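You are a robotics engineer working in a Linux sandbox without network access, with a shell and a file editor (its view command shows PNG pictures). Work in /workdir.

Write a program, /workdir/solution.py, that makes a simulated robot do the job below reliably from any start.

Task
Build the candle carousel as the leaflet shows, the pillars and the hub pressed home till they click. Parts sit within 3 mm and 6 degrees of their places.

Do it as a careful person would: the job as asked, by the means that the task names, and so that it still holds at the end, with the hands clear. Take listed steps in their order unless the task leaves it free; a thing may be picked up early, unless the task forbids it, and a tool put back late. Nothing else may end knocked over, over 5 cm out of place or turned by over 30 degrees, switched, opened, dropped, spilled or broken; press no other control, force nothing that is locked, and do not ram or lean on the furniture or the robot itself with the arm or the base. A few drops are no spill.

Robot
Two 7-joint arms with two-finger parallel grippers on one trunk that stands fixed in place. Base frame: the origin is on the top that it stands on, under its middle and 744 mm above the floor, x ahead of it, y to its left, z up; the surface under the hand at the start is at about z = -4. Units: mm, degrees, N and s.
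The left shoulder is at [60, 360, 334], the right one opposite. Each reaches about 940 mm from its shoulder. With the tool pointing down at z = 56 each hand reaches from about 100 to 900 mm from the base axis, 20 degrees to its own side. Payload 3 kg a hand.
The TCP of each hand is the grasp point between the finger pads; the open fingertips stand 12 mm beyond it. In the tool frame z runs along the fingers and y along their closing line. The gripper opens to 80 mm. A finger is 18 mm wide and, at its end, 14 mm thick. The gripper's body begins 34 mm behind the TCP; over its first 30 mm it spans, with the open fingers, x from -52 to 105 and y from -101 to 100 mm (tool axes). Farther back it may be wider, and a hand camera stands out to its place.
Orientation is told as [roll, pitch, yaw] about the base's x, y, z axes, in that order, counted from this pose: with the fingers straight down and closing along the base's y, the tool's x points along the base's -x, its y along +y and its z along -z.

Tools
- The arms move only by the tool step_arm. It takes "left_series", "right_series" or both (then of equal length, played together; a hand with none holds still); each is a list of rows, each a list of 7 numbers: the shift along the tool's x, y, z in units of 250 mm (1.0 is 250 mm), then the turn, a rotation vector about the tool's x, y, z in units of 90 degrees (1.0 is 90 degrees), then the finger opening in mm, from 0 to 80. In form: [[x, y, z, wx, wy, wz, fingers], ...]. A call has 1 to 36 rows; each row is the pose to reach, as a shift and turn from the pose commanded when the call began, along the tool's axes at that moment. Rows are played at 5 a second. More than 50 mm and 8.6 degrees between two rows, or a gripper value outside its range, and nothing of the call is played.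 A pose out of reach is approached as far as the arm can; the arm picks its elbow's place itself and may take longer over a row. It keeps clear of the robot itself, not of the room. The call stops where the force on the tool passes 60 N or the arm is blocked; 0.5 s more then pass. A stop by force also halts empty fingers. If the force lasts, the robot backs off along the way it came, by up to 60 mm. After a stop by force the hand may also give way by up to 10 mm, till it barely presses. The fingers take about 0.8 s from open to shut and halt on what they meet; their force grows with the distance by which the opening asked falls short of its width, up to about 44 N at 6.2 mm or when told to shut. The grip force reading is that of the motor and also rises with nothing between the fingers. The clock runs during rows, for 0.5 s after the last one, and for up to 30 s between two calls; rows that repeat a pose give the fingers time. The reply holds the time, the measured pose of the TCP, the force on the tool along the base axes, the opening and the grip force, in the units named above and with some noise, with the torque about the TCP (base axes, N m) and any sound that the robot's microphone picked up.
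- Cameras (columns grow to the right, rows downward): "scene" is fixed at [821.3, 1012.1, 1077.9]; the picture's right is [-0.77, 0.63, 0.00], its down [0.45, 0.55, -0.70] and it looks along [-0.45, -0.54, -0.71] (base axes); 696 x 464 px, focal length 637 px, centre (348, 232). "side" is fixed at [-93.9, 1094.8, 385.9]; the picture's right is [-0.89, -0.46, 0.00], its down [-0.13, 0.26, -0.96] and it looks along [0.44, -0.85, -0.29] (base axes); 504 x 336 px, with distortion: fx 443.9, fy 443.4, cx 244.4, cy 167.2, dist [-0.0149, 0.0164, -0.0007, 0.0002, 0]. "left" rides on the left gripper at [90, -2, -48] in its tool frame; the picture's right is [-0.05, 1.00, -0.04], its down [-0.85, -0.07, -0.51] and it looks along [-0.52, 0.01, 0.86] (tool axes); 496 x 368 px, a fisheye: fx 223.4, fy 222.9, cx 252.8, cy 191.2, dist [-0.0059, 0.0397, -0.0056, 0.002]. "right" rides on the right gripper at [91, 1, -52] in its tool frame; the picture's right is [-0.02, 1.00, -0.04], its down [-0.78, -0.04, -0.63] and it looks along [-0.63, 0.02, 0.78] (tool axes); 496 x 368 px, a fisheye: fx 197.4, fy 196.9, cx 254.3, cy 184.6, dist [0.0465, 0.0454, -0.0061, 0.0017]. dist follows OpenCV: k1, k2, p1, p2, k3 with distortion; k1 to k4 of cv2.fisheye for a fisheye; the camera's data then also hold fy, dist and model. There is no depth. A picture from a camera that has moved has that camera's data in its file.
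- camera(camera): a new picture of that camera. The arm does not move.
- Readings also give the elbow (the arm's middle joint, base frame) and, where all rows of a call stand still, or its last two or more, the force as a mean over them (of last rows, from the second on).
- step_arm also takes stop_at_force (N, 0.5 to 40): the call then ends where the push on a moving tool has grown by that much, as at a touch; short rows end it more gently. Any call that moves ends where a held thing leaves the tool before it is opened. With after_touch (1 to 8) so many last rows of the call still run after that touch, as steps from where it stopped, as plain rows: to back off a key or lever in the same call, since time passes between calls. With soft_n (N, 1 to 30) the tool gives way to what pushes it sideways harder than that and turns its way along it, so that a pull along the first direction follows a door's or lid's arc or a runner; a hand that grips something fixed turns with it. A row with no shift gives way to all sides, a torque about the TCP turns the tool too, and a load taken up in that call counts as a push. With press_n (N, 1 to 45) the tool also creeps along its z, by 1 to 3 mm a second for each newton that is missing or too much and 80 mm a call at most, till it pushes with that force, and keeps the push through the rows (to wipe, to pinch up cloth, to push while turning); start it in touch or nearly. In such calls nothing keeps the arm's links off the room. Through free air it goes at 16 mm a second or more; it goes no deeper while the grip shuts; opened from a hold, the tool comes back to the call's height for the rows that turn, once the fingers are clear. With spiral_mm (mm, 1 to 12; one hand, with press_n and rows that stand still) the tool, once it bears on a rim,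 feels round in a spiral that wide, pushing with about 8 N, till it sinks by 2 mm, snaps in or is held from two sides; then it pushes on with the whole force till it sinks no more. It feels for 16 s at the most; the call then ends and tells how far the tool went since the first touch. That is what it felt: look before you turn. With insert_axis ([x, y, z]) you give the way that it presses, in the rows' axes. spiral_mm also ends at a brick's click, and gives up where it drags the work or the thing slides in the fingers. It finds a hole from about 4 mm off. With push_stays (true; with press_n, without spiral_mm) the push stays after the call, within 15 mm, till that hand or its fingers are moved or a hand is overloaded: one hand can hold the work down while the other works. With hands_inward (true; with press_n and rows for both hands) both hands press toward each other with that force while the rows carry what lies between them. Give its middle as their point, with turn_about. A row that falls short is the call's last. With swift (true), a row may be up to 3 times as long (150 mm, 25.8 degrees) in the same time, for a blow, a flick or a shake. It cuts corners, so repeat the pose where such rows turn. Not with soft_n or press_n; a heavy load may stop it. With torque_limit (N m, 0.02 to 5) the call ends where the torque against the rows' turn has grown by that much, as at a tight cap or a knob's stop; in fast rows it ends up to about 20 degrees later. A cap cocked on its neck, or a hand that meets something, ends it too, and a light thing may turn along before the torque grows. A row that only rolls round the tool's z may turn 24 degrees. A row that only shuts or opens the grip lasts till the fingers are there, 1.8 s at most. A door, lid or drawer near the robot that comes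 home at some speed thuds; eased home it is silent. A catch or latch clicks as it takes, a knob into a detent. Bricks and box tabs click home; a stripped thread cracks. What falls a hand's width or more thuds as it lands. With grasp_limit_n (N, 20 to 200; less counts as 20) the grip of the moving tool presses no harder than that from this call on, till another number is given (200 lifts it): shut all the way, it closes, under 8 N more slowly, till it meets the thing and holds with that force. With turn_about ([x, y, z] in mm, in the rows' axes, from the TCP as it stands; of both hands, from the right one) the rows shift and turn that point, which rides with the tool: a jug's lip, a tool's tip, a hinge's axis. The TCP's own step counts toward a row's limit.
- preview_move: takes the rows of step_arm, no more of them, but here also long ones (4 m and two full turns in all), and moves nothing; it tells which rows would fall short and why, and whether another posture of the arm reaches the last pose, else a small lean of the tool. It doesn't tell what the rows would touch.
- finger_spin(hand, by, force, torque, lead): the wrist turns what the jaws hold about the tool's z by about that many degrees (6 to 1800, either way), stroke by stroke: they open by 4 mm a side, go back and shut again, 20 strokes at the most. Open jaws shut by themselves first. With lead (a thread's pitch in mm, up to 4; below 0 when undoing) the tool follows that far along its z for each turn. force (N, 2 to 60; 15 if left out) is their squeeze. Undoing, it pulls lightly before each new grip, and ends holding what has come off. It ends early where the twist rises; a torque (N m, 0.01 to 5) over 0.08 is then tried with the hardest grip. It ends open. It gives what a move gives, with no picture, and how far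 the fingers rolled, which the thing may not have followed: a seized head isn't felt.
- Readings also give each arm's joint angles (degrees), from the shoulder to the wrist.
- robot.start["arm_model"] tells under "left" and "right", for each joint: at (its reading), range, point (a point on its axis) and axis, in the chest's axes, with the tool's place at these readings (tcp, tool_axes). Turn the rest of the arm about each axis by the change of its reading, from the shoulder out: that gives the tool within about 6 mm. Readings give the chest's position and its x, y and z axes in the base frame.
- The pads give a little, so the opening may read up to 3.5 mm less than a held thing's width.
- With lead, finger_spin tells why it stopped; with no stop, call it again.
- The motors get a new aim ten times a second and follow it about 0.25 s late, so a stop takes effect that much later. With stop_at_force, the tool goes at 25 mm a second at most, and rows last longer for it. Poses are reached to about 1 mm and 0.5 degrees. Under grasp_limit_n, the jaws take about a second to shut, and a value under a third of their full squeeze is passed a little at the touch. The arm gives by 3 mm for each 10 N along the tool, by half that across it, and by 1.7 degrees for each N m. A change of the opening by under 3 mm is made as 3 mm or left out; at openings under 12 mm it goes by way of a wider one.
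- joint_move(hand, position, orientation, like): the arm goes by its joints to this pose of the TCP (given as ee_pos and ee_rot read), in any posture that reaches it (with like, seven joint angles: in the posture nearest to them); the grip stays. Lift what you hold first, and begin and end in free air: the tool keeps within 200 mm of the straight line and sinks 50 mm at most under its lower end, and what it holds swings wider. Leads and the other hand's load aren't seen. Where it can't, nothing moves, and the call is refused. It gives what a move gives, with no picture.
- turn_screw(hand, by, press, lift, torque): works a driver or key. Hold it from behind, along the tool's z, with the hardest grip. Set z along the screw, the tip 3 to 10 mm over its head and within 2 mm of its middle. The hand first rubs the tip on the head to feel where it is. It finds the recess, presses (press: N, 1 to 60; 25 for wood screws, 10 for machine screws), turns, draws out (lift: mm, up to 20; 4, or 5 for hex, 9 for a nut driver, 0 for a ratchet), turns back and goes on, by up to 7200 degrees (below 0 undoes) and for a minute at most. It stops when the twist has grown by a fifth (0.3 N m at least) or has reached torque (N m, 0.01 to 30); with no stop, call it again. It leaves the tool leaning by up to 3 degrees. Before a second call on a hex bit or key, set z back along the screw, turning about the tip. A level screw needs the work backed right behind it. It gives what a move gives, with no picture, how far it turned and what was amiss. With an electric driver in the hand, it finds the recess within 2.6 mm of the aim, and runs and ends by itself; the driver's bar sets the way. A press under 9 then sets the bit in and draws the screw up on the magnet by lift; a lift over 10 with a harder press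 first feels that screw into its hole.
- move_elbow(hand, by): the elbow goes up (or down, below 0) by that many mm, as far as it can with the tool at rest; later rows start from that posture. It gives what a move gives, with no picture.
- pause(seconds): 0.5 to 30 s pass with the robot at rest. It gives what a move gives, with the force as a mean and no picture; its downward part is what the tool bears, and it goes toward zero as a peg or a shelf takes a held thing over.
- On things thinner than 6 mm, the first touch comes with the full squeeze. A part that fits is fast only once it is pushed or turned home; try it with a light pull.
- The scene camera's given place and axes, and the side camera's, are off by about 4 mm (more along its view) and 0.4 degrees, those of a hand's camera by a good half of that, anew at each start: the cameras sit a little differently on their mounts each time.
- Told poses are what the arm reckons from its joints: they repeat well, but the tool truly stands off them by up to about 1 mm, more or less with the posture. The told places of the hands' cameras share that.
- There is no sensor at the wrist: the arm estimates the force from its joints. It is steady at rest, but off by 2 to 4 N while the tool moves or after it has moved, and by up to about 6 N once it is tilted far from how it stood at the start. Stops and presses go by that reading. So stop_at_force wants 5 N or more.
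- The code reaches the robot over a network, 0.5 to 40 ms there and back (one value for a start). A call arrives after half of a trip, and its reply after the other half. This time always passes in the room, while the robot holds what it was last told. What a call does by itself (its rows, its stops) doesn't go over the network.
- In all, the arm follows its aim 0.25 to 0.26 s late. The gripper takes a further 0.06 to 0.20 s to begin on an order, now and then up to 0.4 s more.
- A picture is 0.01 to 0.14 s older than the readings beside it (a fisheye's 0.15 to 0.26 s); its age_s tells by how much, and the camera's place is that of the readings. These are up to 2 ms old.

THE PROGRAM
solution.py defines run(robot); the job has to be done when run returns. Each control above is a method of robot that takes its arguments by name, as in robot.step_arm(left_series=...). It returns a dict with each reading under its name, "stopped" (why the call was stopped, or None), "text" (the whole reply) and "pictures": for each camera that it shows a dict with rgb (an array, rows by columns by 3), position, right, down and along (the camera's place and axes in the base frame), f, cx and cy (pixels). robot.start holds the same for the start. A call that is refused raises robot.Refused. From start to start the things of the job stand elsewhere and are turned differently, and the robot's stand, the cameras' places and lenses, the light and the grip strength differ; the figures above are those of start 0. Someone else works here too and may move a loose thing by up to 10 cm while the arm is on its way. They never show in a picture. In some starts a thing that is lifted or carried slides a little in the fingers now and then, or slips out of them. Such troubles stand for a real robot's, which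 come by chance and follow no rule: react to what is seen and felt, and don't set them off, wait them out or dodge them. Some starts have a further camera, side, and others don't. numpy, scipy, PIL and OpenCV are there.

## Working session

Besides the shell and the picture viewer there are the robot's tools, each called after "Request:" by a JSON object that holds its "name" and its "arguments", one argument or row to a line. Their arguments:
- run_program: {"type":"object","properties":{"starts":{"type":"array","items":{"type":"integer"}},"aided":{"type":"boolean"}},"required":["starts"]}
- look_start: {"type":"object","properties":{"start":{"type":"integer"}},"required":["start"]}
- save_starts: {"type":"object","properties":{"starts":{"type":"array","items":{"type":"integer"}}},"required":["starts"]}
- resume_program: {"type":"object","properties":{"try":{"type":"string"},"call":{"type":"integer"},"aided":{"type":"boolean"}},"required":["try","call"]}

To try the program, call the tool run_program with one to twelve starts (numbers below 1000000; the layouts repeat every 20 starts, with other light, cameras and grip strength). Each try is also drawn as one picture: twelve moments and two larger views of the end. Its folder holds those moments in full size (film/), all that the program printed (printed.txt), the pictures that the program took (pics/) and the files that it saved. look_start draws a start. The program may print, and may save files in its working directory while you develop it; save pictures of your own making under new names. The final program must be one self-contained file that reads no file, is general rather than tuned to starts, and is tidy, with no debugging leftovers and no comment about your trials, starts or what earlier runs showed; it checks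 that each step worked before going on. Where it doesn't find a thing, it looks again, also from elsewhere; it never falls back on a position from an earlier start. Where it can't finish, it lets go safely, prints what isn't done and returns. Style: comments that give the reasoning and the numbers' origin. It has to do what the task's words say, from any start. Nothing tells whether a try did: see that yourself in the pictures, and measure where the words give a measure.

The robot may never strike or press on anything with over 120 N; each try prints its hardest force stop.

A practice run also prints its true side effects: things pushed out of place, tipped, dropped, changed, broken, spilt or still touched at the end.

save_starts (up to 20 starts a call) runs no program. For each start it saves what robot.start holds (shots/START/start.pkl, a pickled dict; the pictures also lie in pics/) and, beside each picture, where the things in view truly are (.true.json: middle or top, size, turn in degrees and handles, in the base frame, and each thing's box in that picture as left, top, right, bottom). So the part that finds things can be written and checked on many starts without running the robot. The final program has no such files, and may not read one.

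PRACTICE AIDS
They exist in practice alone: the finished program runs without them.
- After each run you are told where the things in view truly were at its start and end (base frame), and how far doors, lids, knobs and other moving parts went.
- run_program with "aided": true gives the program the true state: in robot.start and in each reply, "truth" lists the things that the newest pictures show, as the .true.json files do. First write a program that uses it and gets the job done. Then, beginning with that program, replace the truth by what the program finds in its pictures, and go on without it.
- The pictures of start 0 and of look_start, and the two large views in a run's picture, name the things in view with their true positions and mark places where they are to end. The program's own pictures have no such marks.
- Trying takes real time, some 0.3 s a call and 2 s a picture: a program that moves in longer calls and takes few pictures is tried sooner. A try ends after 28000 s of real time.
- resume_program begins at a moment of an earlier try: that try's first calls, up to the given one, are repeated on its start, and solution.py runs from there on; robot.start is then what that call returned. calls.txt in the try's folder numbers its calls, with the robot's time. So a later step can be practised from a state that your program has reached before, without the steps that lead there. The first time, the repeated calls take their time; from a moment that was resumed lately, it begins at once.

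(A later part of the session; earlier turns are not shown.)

Request:
{"name": "run_program", "arguments": {
  "starts": [863702,974723,185744,296765,307786,418807,529828,630849,741870,852891,963912,174933]
}}

```text
start 863702: the program ran to its end; ended at 1158 s after 1008 calls; force stops 0; side effects: none; picture: runs/061_start863702/film.png
truly, at the start (base frame, mm): carousel base middle [368.0, 30.0, 20.0], turned -81.0 degrees; spindle middle [478.0, 236.0, 106.0], turned -87.0 degrees; carousel disc middle [292.0, 244.0, 19.0], turned -8.0 degrees; fir tree middle [250.0, 397.0, 33.0], turned -27.0 degrees; toadstool middle [241.0, 318.0, 26.0], turned 119.0 degrees; wooden bell middle [299.0, 367.0, 27.0], turned 170.0 degrees; three-armed crown middle [471.0, -229.0, 25.0], turned -90.0 degrees; vane middle [290.0, -355.0, 27.0], turned -90.0 degrees; vane middle [338.0, -354.0, 27.0], turned -90.0 degrees; vane middle [386.0, -354.0, 27.0], turned -90.0 degrees; vane middle [433.0, -354.0, 27.0], turned -90.0 degrees; vane middle [481.0, -354.0, 27.0], turned -90.0 degrees; vane middle [529.0, -353.0, 27.0], turned -90.0 degrees; small red candle middle [383.0, 371.0, 38.0], turned -171.0 degrees; small red candle middle [361.0, 337.0, 38.0], turned 164.0 degrees; small red candle middle [388.0, 280.0, 38.0], turned 102.0 degrees
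truly, at the end (base frame, mm): carousel base middle [368.0, 30.0, 20.0], turned -80.0 degrees; spindle middle [368.0, 30.0, 122.0], turned -117.0 degrees; carousel disc middle [368.0, 30.0, 64.0], turned 159.0 degrees; fir tree middle [380.0, 61.0, 83.0], turned 71.0 degrees; toadstool middle [335.0, 25.0, 76.0], turned 39.0 degrees; wooden bell middle [389.0, 4.0, 77.0], turned 135.0 degrees; three-armed crown middle [386.0, 33.0, 190.0], turned 10.0 degrees; vane middle [415.0, 68.0, 247.0], turned 39.0 degrees; vane middle [310.0, 51.0, 247.0], turned 159.0 degrees; vane middle [319.0, -9.0, 246.0], turned -141.0 degrees; vane middle [357.0, 90.0, 247.0], turned 99.0 degrees; vane middle [377.0, -32.0, 247.0], turned -81.0 degrees; vane middle [425.0, 7.0, 247.0], turned -21.0 degrees; small red candle middle [395.0, 101.0, 54.0], turned 139.0 degrees; small red candle middle [293.0, 17.0, 54.0], turned 100.0 degrees; small red candle middle [417.0, -28.0, 54.0], turned 100.0 degrees

start 974723: the program ran to its end; ended at 1107 s after 939 calls; force stops 0; side effects: none; picture: runs/061_start974723/film.png
truly, at the start (base frame, mm): carousel base middle [327.0, 5.0, 16.0], turned -105.0 degrees; spindle middle [485.0, 197.0, 99.0], turned -85.0 degrees; carousel disc middle [288.0, 190.0, 15.0], turned 21.0 degrees; fir tree middle [264.0, 276.0, 28.0], turned 85.0 degrees; toadstool middle [217.0, 385.0, 21.0], turned 19.0 degrees; wooden bell middle [308.0, 334.0, 22.0], turned -125.0 degrees; three-armed crown middle [436.0, -254.0, 20.0], turned -15.0 degrees; vane middle [260.0, -456.0, 22.0], turned -81.0 degrees; vane middle [307.0, -449.0, 22.0], turned -81.0 degrees; vane middle [353.0, -442.0, 22.0], turned -81.0 degrees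; vane middle [399.0, -435.0, 22.0], turned -81.0 degrees; vane middle [445.0, -428.0, 22.0], turned -81.0 degrees; vane middle [491.0, -421.0, 22.0], turned -81.0 degrees; small red candle middle [381.0, 325.0, 33.0], turned -85.0 degrees; small red candle middle [385.0, 280.0, 33.0], turned 59.0 degrees; small red candle middle [389.0, 236.0, 33.0], turned 96.0 degrees
truly, at the end (base frame, mm): carousel base middle [379.0, 11.0, 16.0], turned -108.0 degrees; spindle middle [379.0, 11.0, 115.0], turned -109.0 degrees; carousel disc middle [380.0, 10.0, 59.0], turned -108.0 degrees; fir tree middle [349.0, 21.0, 77.0], turned -83.0 degrees; toadstool middle [386.0, -21.0, 71.0], turned 14.0 degrees; wooden bell middle [404.0, 33.0, 72.0], turned -10.0 degrees; three-armed crown middle [397.0, 6.0, 182.0], turned -18.0 degrees; vane middle [360.0, -46.0, 238.0], turned -108.0 degrees; vane middle [398.0, 69.0, 237.0], turned 72.0 degrees; vane middle [320.0, -1.0, 238.0], turned -168.0 degrees; vane middle [339.0, 56.0, 238.0], turned 132.0 degrees; vane middle [420.0, -34.0, 238.0], turned -48.0 degrees; vane middle [439.0, 23.0, 238.0], turned 12.0 degrees; small red candle middle [308.0, 34.0, 49.0], turned -176.0 degrees; small red candle middle [396.0, -63.0, 49.0], turned 99.0 degrees; small red candle middle [435.0, 61.0, 49.0], turned -171.0 degrees

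start 185744: the program ran to its end; ended at 1084 s after 942 calls; force stops 0; side effects: none; picture: runs/061_start185744/film.png
truly, at the start (base frame, mm): carousel base middle [349.0, -104.0, 18.0], turned -54.0 degrees; spindle middle [510.0, 120.0, 102.0], turned -94.0 degrees; carousel disc middle [329.0, 153.0, 18.0], turned -173.0 degrees; fir tree middle [362.0, 276.0, 31.0], turned 59.0 degrees; toadstool middle [314.0, 224.0, 24.0], turned -159.0 degrees; wooden bell middle [303.0, 300.0, 25.0], turned 143.0 degrees; three-armed crown middle [437.0, -325.0, 19.0], turned 143.0 degrees; vane middle [219.0, -476.0, 25.0], turned -105.0 degrees; vane middle [264.0, -488.0, 25.0], turned -105.0 degrees; vane middle [309.0, -500.0, 25.0], turned -105.0 degrees; vane middle [354.0, -512.0, 25.0], turned -105.0 degrees; vane middle [399.0, -524.0, 25.0], turned -105.0 degrees; vane middle [444.0, -537.0, 25.0], turned -105.0 degrees; small red candle middle [428.0, 260.0, 36.0], turned -94.0 degrees; small red candle middle [425.0, 215.0, 36.0], turned 123.0 degrees; small red candle middle [437.0, 147.0, 36.0], turned 17.0 degrees
truly, at the end (base frame, mm): carousel base middle [349.0, -102.0, 18.0], turned -56.0 degrees; spindle middle [349.0, -103.0, 118.0], turned -123.0 degrees; carousel disc middle [349.0, -103.0, 61.0], turned -174.0 degrees; fir tree middle [346.0, -70.0, 80.0], turned 173.0 degrees; toadstool middle [322.0, -122.0, 74.0], turned 51.0 degrees; wooden bell middle [378.0, -116.0, 74.0], turned -163.0 degrees; three-armed crown middle [363.0, -93.0, 184.0], turned 34.0 degrees; vane middle [316.0, -53.0, 241.0], turned 124.0 degrees; vane middle [323.0, -157.0, 240.0], turned -116.0 degrees; vane middle [383.0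, -154.0, 240.0], turned -56.0 degrees; vane middle [377.0, -49.0, 240.0], turned 64.0 degrees; vane middle [290.0, -107.0, 240.0], turned -176.0 degrees; vane middle [410.0, -99.0, 240.0], turned 4.0 degrees; small red candle middle [287.0, -144.0, 52.0], turned -132.0 degrees; small red candle middle [416.0, -135.0, 52.0], turned -180.0 degrees; small red candle middle [343.0, -27.0, 52.0], turned 158.0 degrees

start 296765: the program ran to its end; ended at 1133 s after 969 calls; force stops 0; side effects: none; picture: runs/061_start296765/film.png
truly, at the start (base frame, mm): carousel base middle [355.0, -36.0, 16.0], turned -109.0 degrees; spindle middle [470.0, 148.0, 101.0], turned -96.0 degrees; carousel disc middle [282.0, 203.0, 15.0], turned 4.0 degrees; fir tree middle [327.0, 305.0, 28.0], turned 1.0 degrees; toadstool middle [251.0, 288.0, 22.0], turned -153.0 degrees; wooden bell middle [244.0, 371.0, 23.0], turned -140.0 degrees; three-armed crown middle [403.0, -296.0, 20.0], turned -96.0 degrees; vane middle [199.0, -390.0, 22.0], turned -103.0 degrees; vane middle [245.0, -401.0, 22.0], turned -103.0 degrees; vane middle [291.0, -411.0, 22.0], turned -103.0 degrees; vane middle [337.0, -422.0, 22.0], turned -103.0 degrees; vane middle [383.0, -433.0, 22.0], turned -103.0 degrees; vane middle [428.0, -444.0, 22.0], turned -103.0 degrees; small red candle middle [395.0, 294.0, 34.0], turned 71.0 degrees; small red candle middle [390.0, 249.0, 34.0], turned 83.0 degrees; small red candle middle [374.0, 177.0, 34.0], turned 5.0 degrees
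truly, at the end (base frame, mm): carousel base middle [354.0, -36.0, 16.0], turned -109.0 degrees; spindle middle [355.0, -36.0, 117.0], turned -125.0 degrees; carousel disc middle [355.0, -36.0, 60.0], turned 131.0 degrees; fir tree middle [380.0, -15.0, 78.0], turned 120.0 degrees; toadstool middle [324.0, -26.0, 72.0], turned 15.0 degrees; wooden bell middle [361.0, -69.0, 73.0], turned -142.0 degrees; three-armed crown middle [351.0, -19.0, 184.0], turned 101.0 degrees; vane middle [397.0, -81.0, 240.0], turned -47.0 degrees; vane middle [296.0, -49.0, 241.0], turned -167.0 degrees; vane middle [415.0, -22.0, 240.0], turned 13.0 degrees; vane middle [374.0, 23.0, 240.0], turned 73.0 degrees; vane middle [314.0, 9.0, 241.0], turned 133.0 degrees; vane middle [338.0, -94.0, 241.0], turned -107.0 degrees; small red candle middle [283.0, -12.0, 50.0], turned -29.0 degrees; small red candle middle [370.0, -110.0, 50.0], turned 165.0 degrees; small red candle middle [411.0, 13.0, 50.0], turned -98.0 degrees

start 307786: the program ran to its end; ended at 1136 s after 989 calls; force stops 0; side effects: none; picture: runs/061_start307786/film.png
truly, at the start (base frame, mm): carousel base middle [302.0, 40.0, 18.0], turned -74.0 degrees; spindle middle [466.0, 223.0, 104.0], turned -90.0 degrees; carousel disc middle [261.0, 242.0, 17.0], turned 22.0 degrees; fir tree middle [307.0, 369.0, 31.0], turned -127.0 degrees; toadstool middle [247.0, 323.0, 24.0], turned -1.0 degrees; wooden bell middle [223.0, 421.0, 25.0], turned 6.0 degrees; three-armed crown middle [354.0, -256.0, 22.0], turned -67.0 degrees; vane middle [248.0, -459.0, 25.0], turned -69.0 degrees; vane middle [293.0, -441.0, 25.0], turned -69.0 degrees; vane middle [338.0, -424.0, 25.0],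 turned -69.0 degrees; vane middle [382.0, -406.0, 25.0], turned -69.0 degrees; vane middle [427.0, -389.0, 25.0], turned -69.0 degrees; vane middle [472.0, -371.0, 25.0], turned -69.0 degrees; small red candle middle [346.0, 367.0, 36.0], turned -148.0 degrees; small red candle middle [372.0, 314.0, 36.0], turned -140.0 degrees; small red candle middle [372.0, 268.0, 36.0], turned 19.0 degrees
truly, at the end (base frame, mm): carousel base middle [302.0, 40.0, 18.0], turned -74.0 degrees; spindle middle [302.0, 41.0, 121.0], turned -129.0 degrees; carousel disc middle [302.0, 41.0, 62.0], turned 45.0 degrees; fir tree middle [326.0, 17.0, 82.0], turned 145.0 degrees; toadstool middle [310.0, 73.0, 75.0], turned 38.0 degrees; wooden bell middle [270.0, 32.0, 76.0], turned -128.0 degrees; three-armed crown middle [290.0, 53.0, 189.0], turned 136.0 degrees; vane middle [313.0, -19.0, 247.0], turned -81.0 degrees; vane middle [255.0, 3.0, 247.0], turned -141.0 degrees; vane middle [245.0, 64.0, 247.0], turned 159.0 degrees; vane middle [351.0, 81.0, 246.0], turned 39.0 degrees; vane middle [361.0, 20.0, 247.0], turned -21.0 degrees; vane middle [293.0, 103.0, 246.0], turned 99.0 degrees; small red candle middle [357.0, -13.0, 52.0], turned 167.0 degrees; small red candle middle [229.0, 19.0, 52.0], turned 175.0 degrees; small red candle middle [321.0, 115.0, 52.0], turned 143.0 degrees

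start 418807: the program ran to its end; ended at 1102 s after 952 calls; force stops 0; side effects: none; picture: runs/061_start418807/film.png
truly, at the start (base frame, mm): carousel base middle [397.0, -70.0, 21.0], turned -80.0 degrees; spindle middle [419.0, 125.0, 105.0], turned -101.0 degrees; carousel disc middle [225.0, 180.0, 20.0], turned -114.0 degrees; fir tree middle [287.0, 284.0, 33.0], turned 80.0 degrees; toadstool middle [203.0, 252.0, 26.0], turned -99.0 degrees; wooden bell middle [236.0, 333.0, 27.0], turned 6.0 degrees; three-armed crown middle [398.0, -365.0, 25.0], turned 114.0 degrees; vane middle [224.0, -525.0, 27.0], turned -97.0 degrees; vane middle [271.0, -531.0, 27.0], turned -97.0 degrees; vane middle [318.0, -537.0, 27.0], turned -97.0 degrees; vane middle [364.0, -542.0, 27.0], turned -97.0 degrees; vane middle [411.0, -548.0, 27.0], turned -97.0 degrees; vane middle [458.0, -554.0, 27.0], turned -97.0 degrees; small red candle middle [353.0, 275.0, 38.0], turned 106.0 degrees; small red candle middle [345.0, 230.0, 38.0], turned -170.0 degrees; small red candle middle [336.0, 186.0, 38.0], turned 95.0 degrees
truly, at the end (base frame, mm): carousel base middle [397.0, -70.0, 21.0], turned -81.0 degrees; spindle middle [397.0, -70.0, 121.0], turned -124.0 degrees; carousel disc middle [397.0, -70.0, 64.0], turned 158.0 degrees; fir tree middle [410.0, -39.0, 83.0], turned -139.0 degrees; toadstool middle [364.0, -75.0, 77.0], turned 142.0 degrees; wooden bell middle [417.0, -97.0, 77.0], turned -55.0 degrees; three-armed crown middle [386.0, -56.0, 188.0], turned 129.0 degrees; vane middle [351.0, -107.0, 245.0], turned -141.0 degrees; vane middle [408.0, -129.0, 245.0], turned -81.0 degrees; vane middle [341.0, -47.0,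 245.0], turned 159.0 degrees; vane middle [446.0, -31.0, 244.0], turned 39.0 degrees; vane middle [389.0, -8.0, 245.0], turned 99.0 degrees; vane middle [455.0, -91.0, 245.0], turned -21.0 degrees; small red candle middle [323.0, -82.0, 54.0], turned 67.0 degrees; small red candle middle [424.0, 1.0, 54.0], turned 55.0 degrees; small red candle middle [445.0, -128.0, 54.0], turned -99.0 degrees

start 529828: the program ran to its end; ended at 1100 s after 965 calls; force stops 0; side effects: none; picture: runs/061_start529828/film.png
truly, at the start (base frame, mm): carousel base middle [394.0, -54.0, 16.0], turned -122.0 degrees; spindle middle [473.0, 208.0, 105.0], turned -91.0 degrees; carousel disc middle [278.0, 226.0, 15.0], turned -2.0 degrees; fir tree middle [278.0, 390.0, 29.0], turned -32.0 degrees; toadstool middle [248.0, 428.0, 22.0], turned -21.0 degrees; wooden bell middle [220.0, 338.0, 23.0], turned -2.0 degrees; three-armed crown middle [423.0, -290.0, 20.0], turned 86.0 degrees; vane middle [227.0, -424.0, 23.0], turned -92.0 degrees; vane middle [276.0, -426.0, 23.0], turned -92.0 degrees; vane middle [326.0, -428.0, 23.0], turned -92.0 degrees; vane middle [375.0, -430.0, 23.0], turned -92.0 degrees; vane middle [425.0, -432.0, 23.0], turned -92.0 degrees; vane middle [474.0, -435.0, 23.0], turned -92.0 degrees; small red candle middle [361.0, 364.0, 35.0], turned 73.0 degrees; small red candle middle [362.0, 306.0, 35.0], turned -15.0 degrees; small red candle middle [383.0, 260.0, 35.0], turned 161.0 degrees
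truly, at the end (base frame, mm): carousel base middle [395.0, -53.0, 16.0], turned -122.0 degrees; spindle middle [395.0, -52.0, 122.0], turned -121.0 degrees; carousel disc middle [394.0, -53.0, 62.0], turned 112.0 degrees; fir tree middle [427.0, -40.0, 81.0], turned -53.0 degrees; toadstool middle [367.0, -31.0, 75.0], turned -11.0 degrees; wooden bell middle [390.0, -87.0, 76.0], turned -99.0 degrees; three-armed crown middle [410.0, -62.0, 192.0], turned -32.0 degrees; vane middle [426.0, -108.0, 252.0], turned -62.0 degrees; vane middle [366.0, 5.0, 251.0], turned 118.0 degrees; vane middle [332.0, -49.0, 252.0], turned 178.0 degrees; vane middle [460.0, -53.0, 251.0], turned -2.0 degrees; vane middle [362.0, -105.0, 252.0], turned -122.0 degrees; vane middle [429.0, 3.0, 251.0], turned 58.0 degrees; small red candle middle [328.0, -11.0, 52.0], turned -77.0 degrees; small red candle middle [392.0, -132.0, 52.0], turned -120.0 degrees; small red candle middle [465.0, -16.0, 52.0], turned 175.0 degrees

start 630849: the program ran to its end; ended at 1149 s after 993 calls; force stops 0; side effects: none; picture: runs/061_start630849/film.png
truly, at the start (base frame, mm): carousel base middle [339.0, -43.0, 13.0], turned -60.0 degrees; spindle middle [474.0, 172.0, 95.0], turned -91.0 degrees; carousel disc middle [284.0, 208.0, 12.0], turned -82.0 degrees; fir tree middle [271.0, 367.0, 25.0], turned -176.0 degrees; toadstool middle [321.0, 306.0, 18.0], turned -83.0 degrees; wooden bell middle [256.0, 294.0, 19.0], turned -165.0 degrees; three-armed crown middle [420.0, -312.0, 18.0], turned -16.0 degrees; vane middle [262.0, -435.0, 19.0], turned -97.0 degrees; vane middle [308.0, -440.0, 19.0], turned -97.0 degrees; vane middle [354.0, -446.0,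 19.0], turned -97.0 degrees; vane middle [400.0, -451.0, 19.0], turned -97.0 degrees; vane middle [446.0, -457.0, 19.0], turned -97.0 degrees; vane middle [492.0, -463.0, 19.0], turned -97.0 degrees; small red candle middle [386.0, 309.0, 30.0], turned 173.0 degrees; small red candle middle [385.0, 265.0, 30.0], turned 119.0 degrees; small red candle middle [404.0, 217.0, 30.0], turned -32.0 degrees
truly, at the end (base frame, mm): carousel base middle [339.0, -43.0, 13.0], turned -60.0 degrees; spindle middle [339.0, -43.0, 111.0], turned -125.0 degrees; carousel disc middle [339.0, -43.0, 55.0], turned 176.0 degrees; fir tree middle [341.0, -11.0, 74.0], turned -126.0 degrees; toadstool middle [310.0, -57.0, 68.0], turned -129.0 degrees; wooden bell middle [366.0, -61.0, 68.0], turned 179.0 degrees; three-armed crown middle [354.0, -35.0, 177.0], turned 30.0 degrees; vane middle [280.0, -43.0, 233.0], turned -180.0 degrees; vane middle [400.0, -43.0, 232.0], turned 0.0 degrees; vane middle [371.0, -95.0, 232.0], turned -60.0 degrees; vane middle [310.0, 9.0, 233.0], turned 120.0 degrees; vane middle [370.0, 9.0, 232.0], turned 60.0 degrees; vane middle [311.0, -95.0, 233.0], turned -120.0 degrees; small red candle middle [338.0, 30.0, 46.0], turned 9.0 degrees; small red candle middle [275.0, -81.0, 46.0], turned 52.0 degrees; small red candle middle [402.0, -80.0, 46.0], turned 37.0 degrees

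start 741870: the program ran to its end; ended at 1155 s after 967 calls; force stops 0; side effects: none; picture: runs/061_start741870/film.png
truly, at the start (base frame, mm): carousel base middle [304.0, 3.0, 22.0], turned -102.0 degrees; spindle middle [503.0, 183.0, 105.0], turned -91.0 degrees; carousel disc middle [291.0, 207.0, 21.0], turned -113.0 degrees; fir tree middle [261.0, 390.0, 34.0], turned -72.0 degrees; toadstool middle [252.0, 279.0, 27.0], turned -51.0 degrees; wooden bell middle [309.0, 352.0, 28.0], turned 100.0 degrees; three-armed crown middle [369.0, -237.0, 25.0], turned 66.0 degrees; vane middle [222.0, -424.0, 28.0], turned -82.0 degrees; vane middle [268.0, -418.0, 28.0], turned -82.0 degrees; vane middle [315.0, -411.0, 28.0], turned -82.0 degrees; vane middle [361.0, -405.0, 28.0], turned -82.0 degrees; vane middle [408.0, -399.0, 28.0], turned -82.0 degrees; vane middle [454.0, -393.0, 28.0], turned -82.0 degrees; small red candle middle [412.0, 321.0, 39.0], turned -91.0 degrees; small red candle middle [412.0, 276.0, 39.0], turned -1.0 degrees; small red candle middle [401.0, 207.0, 39.0], turned 121.0 degrees
truly, at the end (base frame, mm): carousel base middle [306.0, 4.0, 22.0], turned -102.0 degrees; spindle middle [306.0, 4.0, 121.0], turned -124.0 degrees; carousel disc middle [306.0, 4.0, 65.0], turned -96.0 degrees; fir tree middle [273.0, 7.0, 83.0], turned 102.0 degrees; toadstool middle [319.0, -27.0, 77.0], turned -27.0 degrees; wooden bell middle [325.0, 30.0, 78.0], turned 161.0 degrees; three-armed crown middle [294.0, -9.0, 188.0], turned -132.0 degrees; vane middle [294.0, -54.0, 245.0], turned -102.0 degrees; vane middle [319.0, 65.0, 244.0], turned 78.0 degrees; vane middle [352.0, -35.0, 244.0], turned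 -42.0 degrees; vane middle [249.0, -14.0, 245.0], turned -162.0 degrees; vane middle [364.0, 24.0, 244.0], turned 18.0 degrees; vane middle [261.0, 46.0, 244.0], turned 138.0 degrees; small red candle middle [232.0, 19.0, 55.0], turned -162.0 degrees; small red candle middle [356.0, 59.0, 55.0], turned 132.0 degrees; small red candle middle [329.0, -68.0, 55.0], turned 87.0 degrees

start 852891: the program ran to its end; ended at 1192 s after 1016 calls; force stops 0; side effects: none; picture: runs/061_start852891/film.png
truly, at the start (base frame, mm): carousel base middle [292.0, 6.0, 19.0], turned -56.0 degrees; spindle middle [450.0, 229.0, 103.0], turned -84.0 degrees; carousel disc middle [238.0, 236.0, 18.0], turned 77.0 degrees; fir tree middle [194.0, 299.0, 31.0], turned 100.0 degrees; toadstool middle [243.0, 348.0, 25.0], turned 46.0 degrees; wooden bell middle [210.0, 407.0, 26.0], turned 171.0 degrees; three-armed crown middle [462.0, -297.0, 22.0], turned 91.0 degrees; vane middle [266.0, -424.0, 25.0], turned -92.0 degrees; vane middle [313.0, -426.0, 25.0], turned -92.0 degrees; vane middle [360.0, -428.0, 25.0], turned -92.0 degrees; vane middle [406.0, -430.0, 25.0], turned -92.0 degrees; vane middle [453.0, -432.0, 25.0], turned -92.0 degrees; vane middle [500.0, -434.0, 25.0], turned -92.0 degrees; small red candle middle [345.0, 350.0, 37.0], turned 69.0 degrees; small red candle middle [350.0, 305.0, 37.0], turned -65.0 degrees; small red candle middle [354.0, 261.0, 37.0], turned -138.0 degrees
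truly, at the end (base frame, mm): carousel base middle [292.0, 6.0, 19.0], turned -57.0 degrees; spindle middle [292.0, 6.0, 119.0], turned -128.0 degrees; carousel disc middle [292.0, 6.0, 62.0], turned 63.0 degrees; fir tree middle [321.0, -9.0, 81.0], turned 145.0 degrees; toadstool middle [290.0, 38.0, 74.0], turned 127.0 degrees; wooden bell middle [264.0, -12.0, 75.0], turned 28.0 degrees; three-armed crown middle [277.0, 14.0, 185.0], turned 153.0 degrees; vane middle [262.0, -47.0, 241.0], turned -119.0 degrees; vane middle [322.0, -46.0, 242.0], turned -60.0 degrees; vane middle [321.0, 59.0, 241.0], turned 61.0 degrees; vane middle [261.0, 58.0, 241.0], turned 120.0 degrees; vane middle [231.0, 5.0, 241.0], turned -180.0 degrees; vane middle [352.0, 7.0, 242.0], turned 0.0 degrees; small red candle middle [229.0, -35.0, 52.0], turned -89.0 degrees; small red candle middle [288.0, 81.0, 52.0], turned 114.0 degrees; small red candle middle [358.0, -28.0, 52.0], turned -114.0 degrees

start 963912: the program ran to its end; ended at 1104 s after 941 calls; force stops 0; side effects: none; picture: runs/061_start963912/film.png
truly, at the start (base frame, mm): carousel base middle [340.0, -46.0, 14.0], turned -105.0 degrees; spindle middle [455.0, 209.0, 97.0], turned -92.0 degrees; carousel disc middle [268.0, 227.0, 13.0], turned 75.0 degrees; fir tree middle [216.0, 346.0, 26.0], turned -178.0 degrees; toadstool middle [272.0, 355.0, 19.0], turned 136.0 degrees; wooden bell middle [236.0, 411.0, 20.0], turned -92.0 degrees; three-armed crown middle [373.0, -224.0, 9.0], turned -168.0 degrees; vane middle [274.0, -478.0, 20.0], turned -76.0 degrees; vane middle [320.0, -467.0, 20.0], turned -76.0 degrees; vane middle [365.0, -456.0, 20.0], turned -76.0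 degrees; vane middle [410.0, -445.0, 20.0], turned -76.0 degrees; vane middle [455.0, -434.0, 20.0], turned -76.0 degrees; vane middle [500.0, -422.0, 20.0], turned -76.0 degrees; small red candle middle [369.0, 348.0, 31.0], turned -92.0 degrees; small red candle middle [367.0, 303.0, 31.0], turned -179.0 degrees; small red candle middle [365.0, 259.0, 31.0], turned -164.0 degrees
truly, at the end (base frame, mm): carousel base middle [340.0, -46.0, 14.0], turned -105.0 degrees; spindle middle [340.0, -46.0, 113.0], turned -128.0 degrees; carousel disc middle [340.0, -46.0, 56.0], turned 14.0 degrees; fir tree middle [347.0, -78.0, 75.0], turned 100.0 degrees; toadstool middle [364.0, -23.0, 68.0], turned -145.0 degrees; wooden bell middle [308.0, -37.0, 69.0], turned 72.0 degrees; three-armed crown middle [328.0, -58.0, 179.0], turned -135.0 degrees; vane middle [326.0, -103.0, 235.0], turned -103.0 degrees; vane middle [282.0, -62.0, 235.0], turned -163.0 degrees; vane middle [383.0, -86.0, 235.0], turned -43.0 degrees; vane middle [354.0, 14.0, 234.0], turned 77.0 degrees; vane middle [296.0, -4.0, 234.0], turned 137.0 degrees; vane middle [397.0, -28.0, 234.0], turned 17.0 degrees; small red candle middle [360.0, -118.0, 47.0], turned -47.0 degrees; small red candle middle [268.0, -27.0, 47.0], turned 79.0 degrees; small red candle middle [392.0, 7.0, 47.0], turned -59.0 degrees

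start 174933: the program ran to its end; ended at 1141 s after 982 calls; force stops 0; side effects: none; picture: runs/061_start174933/film.png
truly, at the start (base frame, mm): carousel base middle [367.0, -132.0, 19.0], turned -113.0 degrees; spindle middle [423.0, 56.0, 104.0], turned -78.0 degrees; carousel disc middle [235.0, 46.0, 18.0], turned 117.0 degrees; fir tree middle [173.0, 127.0, 31.0], turned 102.0 degrees; toadstool middle [209.0, 152.0, 24.0], turned 52.0 degrees; wooden bell middle [175.0, 181.0, 25.0], turned 57.0 degrees; three-armed crown middle [446.0, -398.0, 23.0], turned -78.0 degrees; vane middle [293.0, -557.0, 25.0], turned -78.0 degrees; vane middle [340.0, -548.0, 25.0], turned -78.0 degrees; vane middle [387.0, -538.0, 25.0], turned -78.0 degrees; vane middle [434.0, -529.0, 25.0], turned -78.0 degrees; vane middle [480.0, -519.0, 25.0], turned -78.0 degrees; vane middle [527.0, -510.0, 25.0], turned -78.0 degrees; small red candle middle [307.0, 174.0, 36.0], turned -61.0 degrees; small red candle middle [293.0, 135.0, 36.0], turned -26.0 degrees; small red candle middle [300.0, 96.0, 36.0], turned 157.0 degrees
truly, at the end (base frame, mm): carousel base middle [368.0, -132.0, 19.0], turned -113.0 degrees; spindle middle [368.0, -132.0, 120.0], turned -99.0 degrees; carousel disc middle [368.0, -132.0, 62.0], turned -115.0 degrees; fir tree middle [338.0, -118.0, 82.0], turned 174.0 degrees; toadstool middle [371.0, -165.0, 75.0], turned -27.0 degrees; wooden bell middle [395.0, -112.0, 76.0], turned 140.0 degrees; three-armed crown middle [384.0, -139.0, 188.0], turned -23.0 degrees; vane middle [344.0, -189.0, 246.0], turned -114.0 degrees; vane middle [394.0, -75.0, 245.0], turned 66.0 degrees; vane middle [406.0, -182.0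, 245.0], turned -54.0 degrees; vane middle [333.0, -82.0, 246.0], turned 126.0 degrees; vane middle [431.0, -125.0, 245.0], turned 6.0 degrees; small red candle middle [297.0, -102.0, 52.0], turned -108.0 degrees; small red candle middle [377.0, -207.0, 52.0], turned 58.0 degrees; small red candle middle [429.0, -86.0, 52.0], turned -71.0 degrees; pillar middle [311.0, -175.0, 106.0], turned -148.0 degrees
```

```bash
cd /workdir && dev/sum.sh 061 8 150 | grep -v RETURNED; for d in runs/061_*; do echo -n "$(grep -c "heard: snap" $d/printed.txt) "; done
```

```text
== 061_start174933
[982 1141s] !! The carousel is built.
== 061_start185744
[942 1084s] !! The carousel is built.
== 061_start296765
[213 285s] !! side bell agr 0.88 n 48 tcp [-1.3 -0. 1.1] rot [-0. -0.1 -0. ] foot [-1.4 -0. 1. ] w 16.9 
[351 446s] !! Setback with the candle: the candle slid in the fingers
[357 453s] !! side candle agr 0.95 n 75 tcp [-5.8 -0.5 17.6] rot [-0.1 0. -0. ] foot [-5.7 -0.4 17.7] w 11.7 
[736 858s] !! side vane agr 0.86 n 150 tcp [-0.3 0. 0.5] rot [ 0.5 0. -0.2] foot [-0.3 -0.3 0.5] w 9.9 
[969 1133s] !! The carousel is built.
== 061_start307786
[212 297s] !! side bell agr 0.89 n 69 tcp [-4.3 0.2 5.4] rot [0. 0.5 0. ] foot [-4. 0.2 5.6] w 16.6 
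[414 514s] !! The pillar is not where it was.
[420 522s] !! Setback with the pillar: something was moved
[432 537s] !! Setback with the pillar: the pillar slid in the fingers
[440 548s] !! side pillar agr 0.96 n 200 tcp [-0.9 0. 11.8] rot [-0.3 -0. -0. ] foot [-1. 0.6 11.8] w 15.2 
[989 1136s] !! The carousel is built.
== 061_start418807
[238 320s] !! side bell agr 0.71 n 68 tcp [ 0.8 -0.5 1. ] rot [ 0.2 -0.5 0.2] foot [ 0.6 -0.6 0.8] w 17.0 
[248 334s] !! side bell agr 0.77 n 70 tcp [-0.5 -0.1 0.5] rot [-0. -0.3 -0. ] foot [-0.6 -0.1 0.4] w 17.0 
[811 937s] !! side vane agr 0.80 n 211 tcp [-0.2 -0. 4.4] rot [0.2 2.5 0.7] foot [1.2 0.1 3.6] w 10.0 
[952 1102s] !! The carousel is built.
== 061_start529828
[251 327s] !! side bell agr 0.74 n 37 tcp [-1.7 -0.1 1.2] rot [ 0. -0.2 0. ] foot [-1.8 -0.1 1.1] w 18.0 
[965 1100s] !! The carousel is built.
== 061_start630849
[114 168s] >> joint_move stopped (right hand): the held thing left the tool; the commanded pose is now the measured one ['heard: thud']
[115 169s] !! Setback with the disc: the disc left the fingers
[993 1148s] !! The carousel is built.
== 061_start741870
[967 1155s] !! The carousel is built.
== 061_start852891
[239 329s] !! side bell agr 0.76 n 51 tcp [ 0.3 -0.4 0.5] rot [-0.1 -1. -0.1] foot [-0.1 -0.3 0.1] w 17.0 
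[249 342s] !! side bell agr 0.78 n 45 tcp [ 0. 0. -0.] rot [0.1 0.2 0.1] foot [ 0.1 -0. 0. ] w 17.0 
[1016 1192s] !! The carousel is built.
== 061_start863702
[1008 1158s] !! The carousel is built.
== 061_start963912
[250 344s] !! side bell agr 0.72 n 55 tcp [0. 0.2 0.1] rot [-0.2 0.6 -0.2] foot [0.3 0.4 0.4] w 17.2 
[851 991s] !! side vane agr 0.93 n 149 tcp [-0.8 -0.2 3.9] rot [ 0.7 4.1 -0.1] foot [ 1.3 -0.6 2.6] w 9.8 
[941 1104s] !! The carousel is built.
== 061_start974723
[32 59s] !! The base is not where it was.
[909 1066s] !! side vane agr 0.75 n 272 tcp [ 1.1 -0.1 5.8] rot [ 0.2 -6. 0.1] foot [-2.5 -0.2 4.3] w 9.6 
[939 1107s] !! The carousel is built.
4 4 4 4 4 4 4 4 4 4 4 4 
```

```bash
cd /workdir && ls runs | tail -15 && cat runs/061_start174933/printed.txt | tail -60 | cut -c1-220
```

```text
060_start763512
060_start874533
060_start985554
061_start174933
061_start185744
061_start296765
061_start307786
061_start418807
061_start529828
061_start630849
061_start741870
061_start852891
061_start863702
061_start963912
061_start974723
[852 987s]   sight hub agr 0.64 n 821 d [ 1.  -0.2 -0.4] rot [ 0.2 -0.1  0. ] in seat [-0.7 -1.1  0.4] lean 0.8 yaw -59.2 
[852 987s]   check vane agr 0.88 n 163 in seat [-0.  -0.  -0.3] lean 1.7 yaw 0.1 
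[852 987s] PICK vane right [ 335. -524.   43.] yaw -79 tilt 12 cost 2.2 q [-28.  -2.  -4. 164.  20.  27.  28.] cpu 102
[858 996s]   sight vane agr 0.98 n 138 d [-0.8 -0.  -0.5] rot [ 0.2 -0.7 -0.1]  
[860 999s]   feel miss [0.8 0.3 0. ] dF [ 0.  -0.1 -1.1]
[862 1000s]   sight vane agr 0.99 n 295 d [-0.3  0.2  0.6] rot [-0.2  0.2  0.2]  
[870 1007s]   rack vane False
[870 1007s]   width 10.5 exp 11.5
[870 1007s] PLACE vane right [384. -99. 264.] yaw 68 tilt 9 cost 15.0 q [ 40. -16.   0. 138.  -4.  66. -26.] cpu 103
[875 1014s]   held vane agr 0.97 n 124 tcp [-0.4  0.1 -0. ] rot [-0.4 -0.3  0.2] foot [-0.6  0.4  0. ] w 10.5 
[883 1021s]   sight base agr 0.89 n 453 d [ 0.3 -0.7 -0. ] rot [-0.   0.   0.2]  
[883 1021s]   sight crown agr 0.97 n 287 d [ 0.1 -0.1 -0. ] rot [-0.  -0.2 -0. ] in seat [ 0.7 -0.   0.2] lean 0.4 yaw 120.0 
[883 1021s]   sight hub agr 0.67 n 2940 d [-0.7 -0.3  0.3] rot [-0.5  0.2  0. ] in seat [-0.5 -0.4  0.7] lean 0.4 yaw -59.2 
[887 1026s]   held vane agr 0.96 n 124 tcp [-0.1  0.  -0.1] rot [ 0.   0.1 -0. ] foot [ 0.   0.  -0.1] w 10.5 
[887 1026s]   sight base agr 0.90 n 621 d [ 0.   0.1 -0. ] rot [-0.  0.  0.]  
[887 1026s]   sight crown agr 0.97 n 379 d [ 0.1  0.1 -0.1] rot [-0.1 -0.  -0. ] in seat [ 0.8 -0.1  0.1] lean 0.4 yaw 120.0 
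[887 1026s]   sight hub agr 0.67 n 4077 d [-0.   0.1  0.1] rot [0.1 0.1 0. ] in seat [-0.5 -0.3  0.9] lean 0.6 yaw -59.2 
[892 1036s] >> step_arm stopped in row 10 (right hand): the force on the tool changed by as much as was asked; the commanded pose now lies on the row's line, as far along as the tool got []
[893 1036s]   feel miss [ 0.1 -0.2  1.7] dF [0.5 0.5 7.4]
[897 1040s]   sight base agr 0.89 n 161 d [-0.   0.1 -0. ] rot [ 0.  -0.   0.1]  
[897 1040s]   sight crown agr 0.97 n 93 d [ 0.   0.1 -0.4] rot [-0.  -0.2  0. ] in seat [ 0.9 -0.1 -0.4] lean 0.3 yaw 119.9 
[897 1040s]   sight hub agr 0.68 n 1123 d [-0.3  1.  -0.4] rot [-0.4 -0.1 -1.6] in seat [ 0.4 -0.7  1. ] lean 0.4 yaw -60.8 
[897 1040s]   check vane agr 0.93 n 101 in seat [ 0.1  0.3 -0.2] lean 2.3 yaw -0.2 
[897 1040s] SLIDE [ 401.6 -491.5   -1.9] lean 0.0 yaw 11.4 [array([  0., -30.]), array([  0., -60.])]
[903 1050s]   sight tray agr 0.94 n 583 d [-1.6 -0.1  0. ] rot [ 0.  -0.  -0.1]  
[905 1053s]   feel miss [ 0.1 -0.3  0.4] dF [0.  1.  1.5]
[907 1054s]   sight tray agr 0.94 n 583 d [ 0. -0.  0.] rot [ 0. -0.  0.]  
[913 1060s]   feel miss [-0.4 -0.1 -0.1] dF [1.9 1.4 1.2]
[914 1062s]   feel miss [-0.3  0.4  0.1] dF [-2.5  1.1 -2.3]
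[918 1065s]   sight tray agr 0.94 n 496 d [ 0.7 -0.3  0. ] rot [-0.  -0.  -0.3]  
[918 1065s] PICK vane right [ 290. -593.   43.] yaw 101 tilt -2 cost 1.2 q [ -45.   -2.   -1.  167.    1.   17. -147.] cpu 113
[922 1071s]   sight vane agr 0.97 n 141 d [-0.2  0.8 -1.5] rot [-0.2 -1.1 -0.1]  
[924 1074s]   feel miss [ 0.3  0.5 -0.3] dF [0.  0.2 1.6]
[926 1075s]   sight vane agr 0.98 n 403 d [-0.6 -0.3  0.4] rot [-0.2  0.8  0.1]  
[934 1083s]   rack vane False
[934 1083s]   width 10.5 exp 11.5
[934 1083s] PLACE vane right [ 355. -165.  264.] yaw 67 tilt 0 cost 17.1 q [ 33. -33.   0. 155.   0.  59. -33.] cpu 113
[939 1090s]   held vane agr 0.93 n 185 tcp [-0.4 -0.4  0.3] rot [-0.   0.3 -0.4] foot [-0.2 -0.2  0.4] w 10.5 
[947 1096s]   sight base agr 0.89 n 722 d [ 0.1 -0.   0. ] rot [-0.  -0.  -0.1]  
[947 1096s]   sight crown agr 0.97 n 244 d [ 0.2 -0.1  0.6] rot [0.2 0.3 0.1] in seat [ 0.9 -0.2  0.3] lean 0.5 yaw 120.1 
[947 1096s]   sight hub agr 0.68 n 2320 d [-0.  -0.2  0.4] rot [-0.1 -0.2 -0. ] in seat [ 0.7 -0.4  0.7] lean 0.2 yaw -60.9 
[953 1103s]   held vane agr 0.96 n 185 tcp [-0.1  0.   0. ] rot [-0.2 -0.2  0. ] foot [-0.2  0.1 -0. ] w 10.5 
[953 1103s]   sight base agr 0.88 n 966 d [ 0. -0.  0.] rot [-0. -0.  0.]  
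[953 1103s]   sight crown agr 0.96 n 305 d [-0.  0. -0.] rot [0.1 0.1 0. ] in seat [ 0.9 -0.1  0.3] lean 0.6 yaw 120.1 
[953 1103s]   sight hub agr 0.72 n 2877 d [0. 0. 0.] rot [0.  0.1 0. ] in seat [ 0.7 -0.4  0.7] lean 0.2 yaw -60.9 
[956 1111s]   feel miss [ 0.4 -0.1  0.1] dF [1.9 0.7 3.1]
[960 1114s]   sight base agr 0.91 n 267 d [-0.2  0.  -0. ] rot [-0.  -0.   0.1]  
[960 1114s]   sight crown agr 0.96 n 84 d [-0.3  0.1 -0.3] rot [-0.3  0.2  0.2] in seat [ 0.8  0.  -0. ] lean 0.9 yaw 120.2 
[960 1114s]   sight hub agr 0.68 n 1058 d [ 0.7  0.5 -0.7] rot [ 0.1  0.1 -0. ] in seat [ 0.3 -1.3  0.3] lean 0.4 yaw -61.1 
[960 1114s]   check vane agr 0.86 n 163 in seat [ 0.1  0.1 -0.5] lean 1.5 yaw 0.0 
[960 1114s] SLIDE [ 402.1 -551.6   -1.9] lean 0.0 yaw 11.2 [array([-0., 30.]), array([-0., 60.])]
[966 1123s]   sight tray agr 0.94 n 591 d [-0.3  0.2  0. ] rot [ 0. -0.  0.]  
[968 1126s]   feel miss [ 0.3 -0.   0.7] dF [ 1.3  0.3 -0.8]
[970 1127s]   sight tray agr 0.94 n 591 d [0. 0. 0.] rot [ 0. -0. -0.]  
[976 1134s]   feel miss [ 0.  -0.4 -0.1] dF [-0.3 -1.3  1.3]
[977 1136s]   feel miss [ 0.3  0.6 -0.2] dF [2.  0.2 0.1]
[981 1139s]   sight tray agr 0.93 n 501 d [0.5 0.2 0. ] rot [-0.  -0.  -0.2]  
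[982 1141s] !! The carousel is built.
[982 1141s] RETURNED
                                                                                                                                                                                                                            
```

View /workdir/runs/061_start174933/film.png

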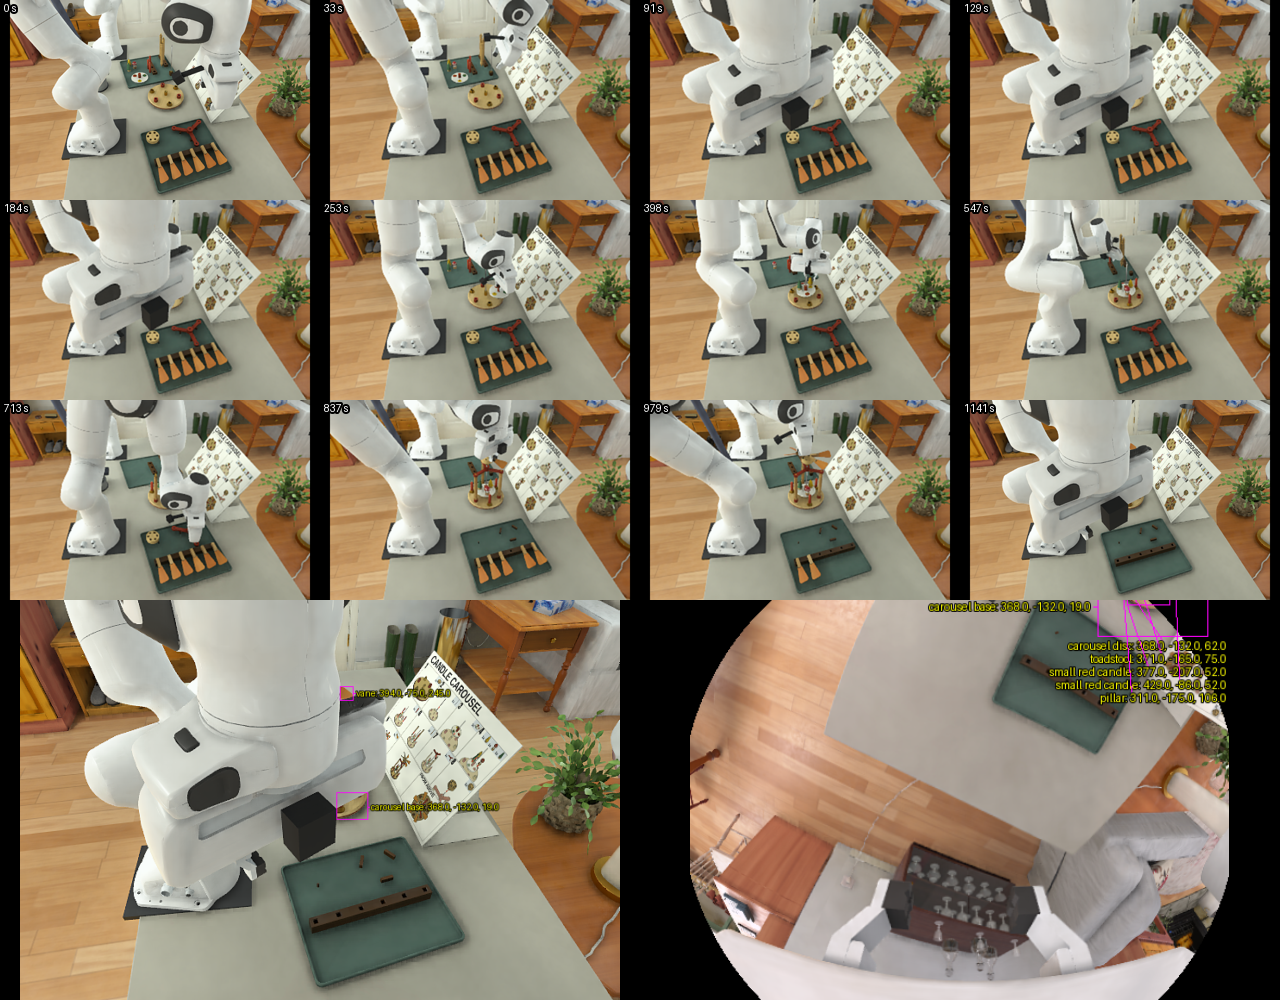

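```bash
cd /workdir && grep -c "check vane" runs/061_start174933/printed.txt; grep "check vane" runs/061_start174933/printed.txt | cut -c1-150; ls runs/061_start174933/pics | tail -12; cat dev/pics.py; rm -f v/a.png; python3 dev/pics.py 061_start174933:960
```

```text
6
[721 841s]   check vane agr 0.87 n 123 in seat [0.8 0.1 0.2] lean 2.9 yaw 0.1 
[767 888s]   check vane agr 0.86 n 126 in seat [0.8 0.1 0. ] lean 2.7 yaw 0.0 
[813 939s]   check vane agr 0.96 n 132 in seat [0.6 0.1 0.1] lean 2.1 yaw -0.1 
[852 987s]   check vane agr 0.88 n 163 in seat [-0.  -0.  -0.3] lean 1.7 yaw 0.1 
[897 1040s]   check vane agr 0.93 n 101 in seat [ 0.1  0.3 -0.2] lean 2.3 yaw -0.2 
[960 1114s]   check vane agr 0.86 n 163 in seat [ 0.1  0.1 -0.5] lean 1.5 yaw 0.0 
974_right.json
974_right.png
978_right.json
978_right.png
982_right.json
982_right.png
990_right.json
990_right.png
996_right.json
996_right.png
999_right.json
999_right.png
"pics.py run:n,n,.. ... -> v/a.png (rotated by 180)"
import sys,pickle,cv2,numpy as np
ims=[]
for a in sys.argv[1:]:
    r,ns=a.split(':'); log=pickle.load(open(f'/workdir/runs/{r}/log.pkl','rb'))
    P={p['n']:p for n,k,o in log if n=='camera' for p in o['pictures'].values()}
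    for n in ns.split(','):
        im=P[int(n)]['rgb'][::-1,::-1,::-1].copy(); cv2.putText(im,f'{r} {n}',(3,14),0,.5,(0,255,255)); ims.append(im)
c=min(3,len(ims)); ims+=[0*ims[0]]*(-len(ims)%c)
cv2.imwrite('/workdir/v/a.png',np.vstack([np.hstack(ims[i:i+c]) for i in range(0,len(ims),c)]))
```

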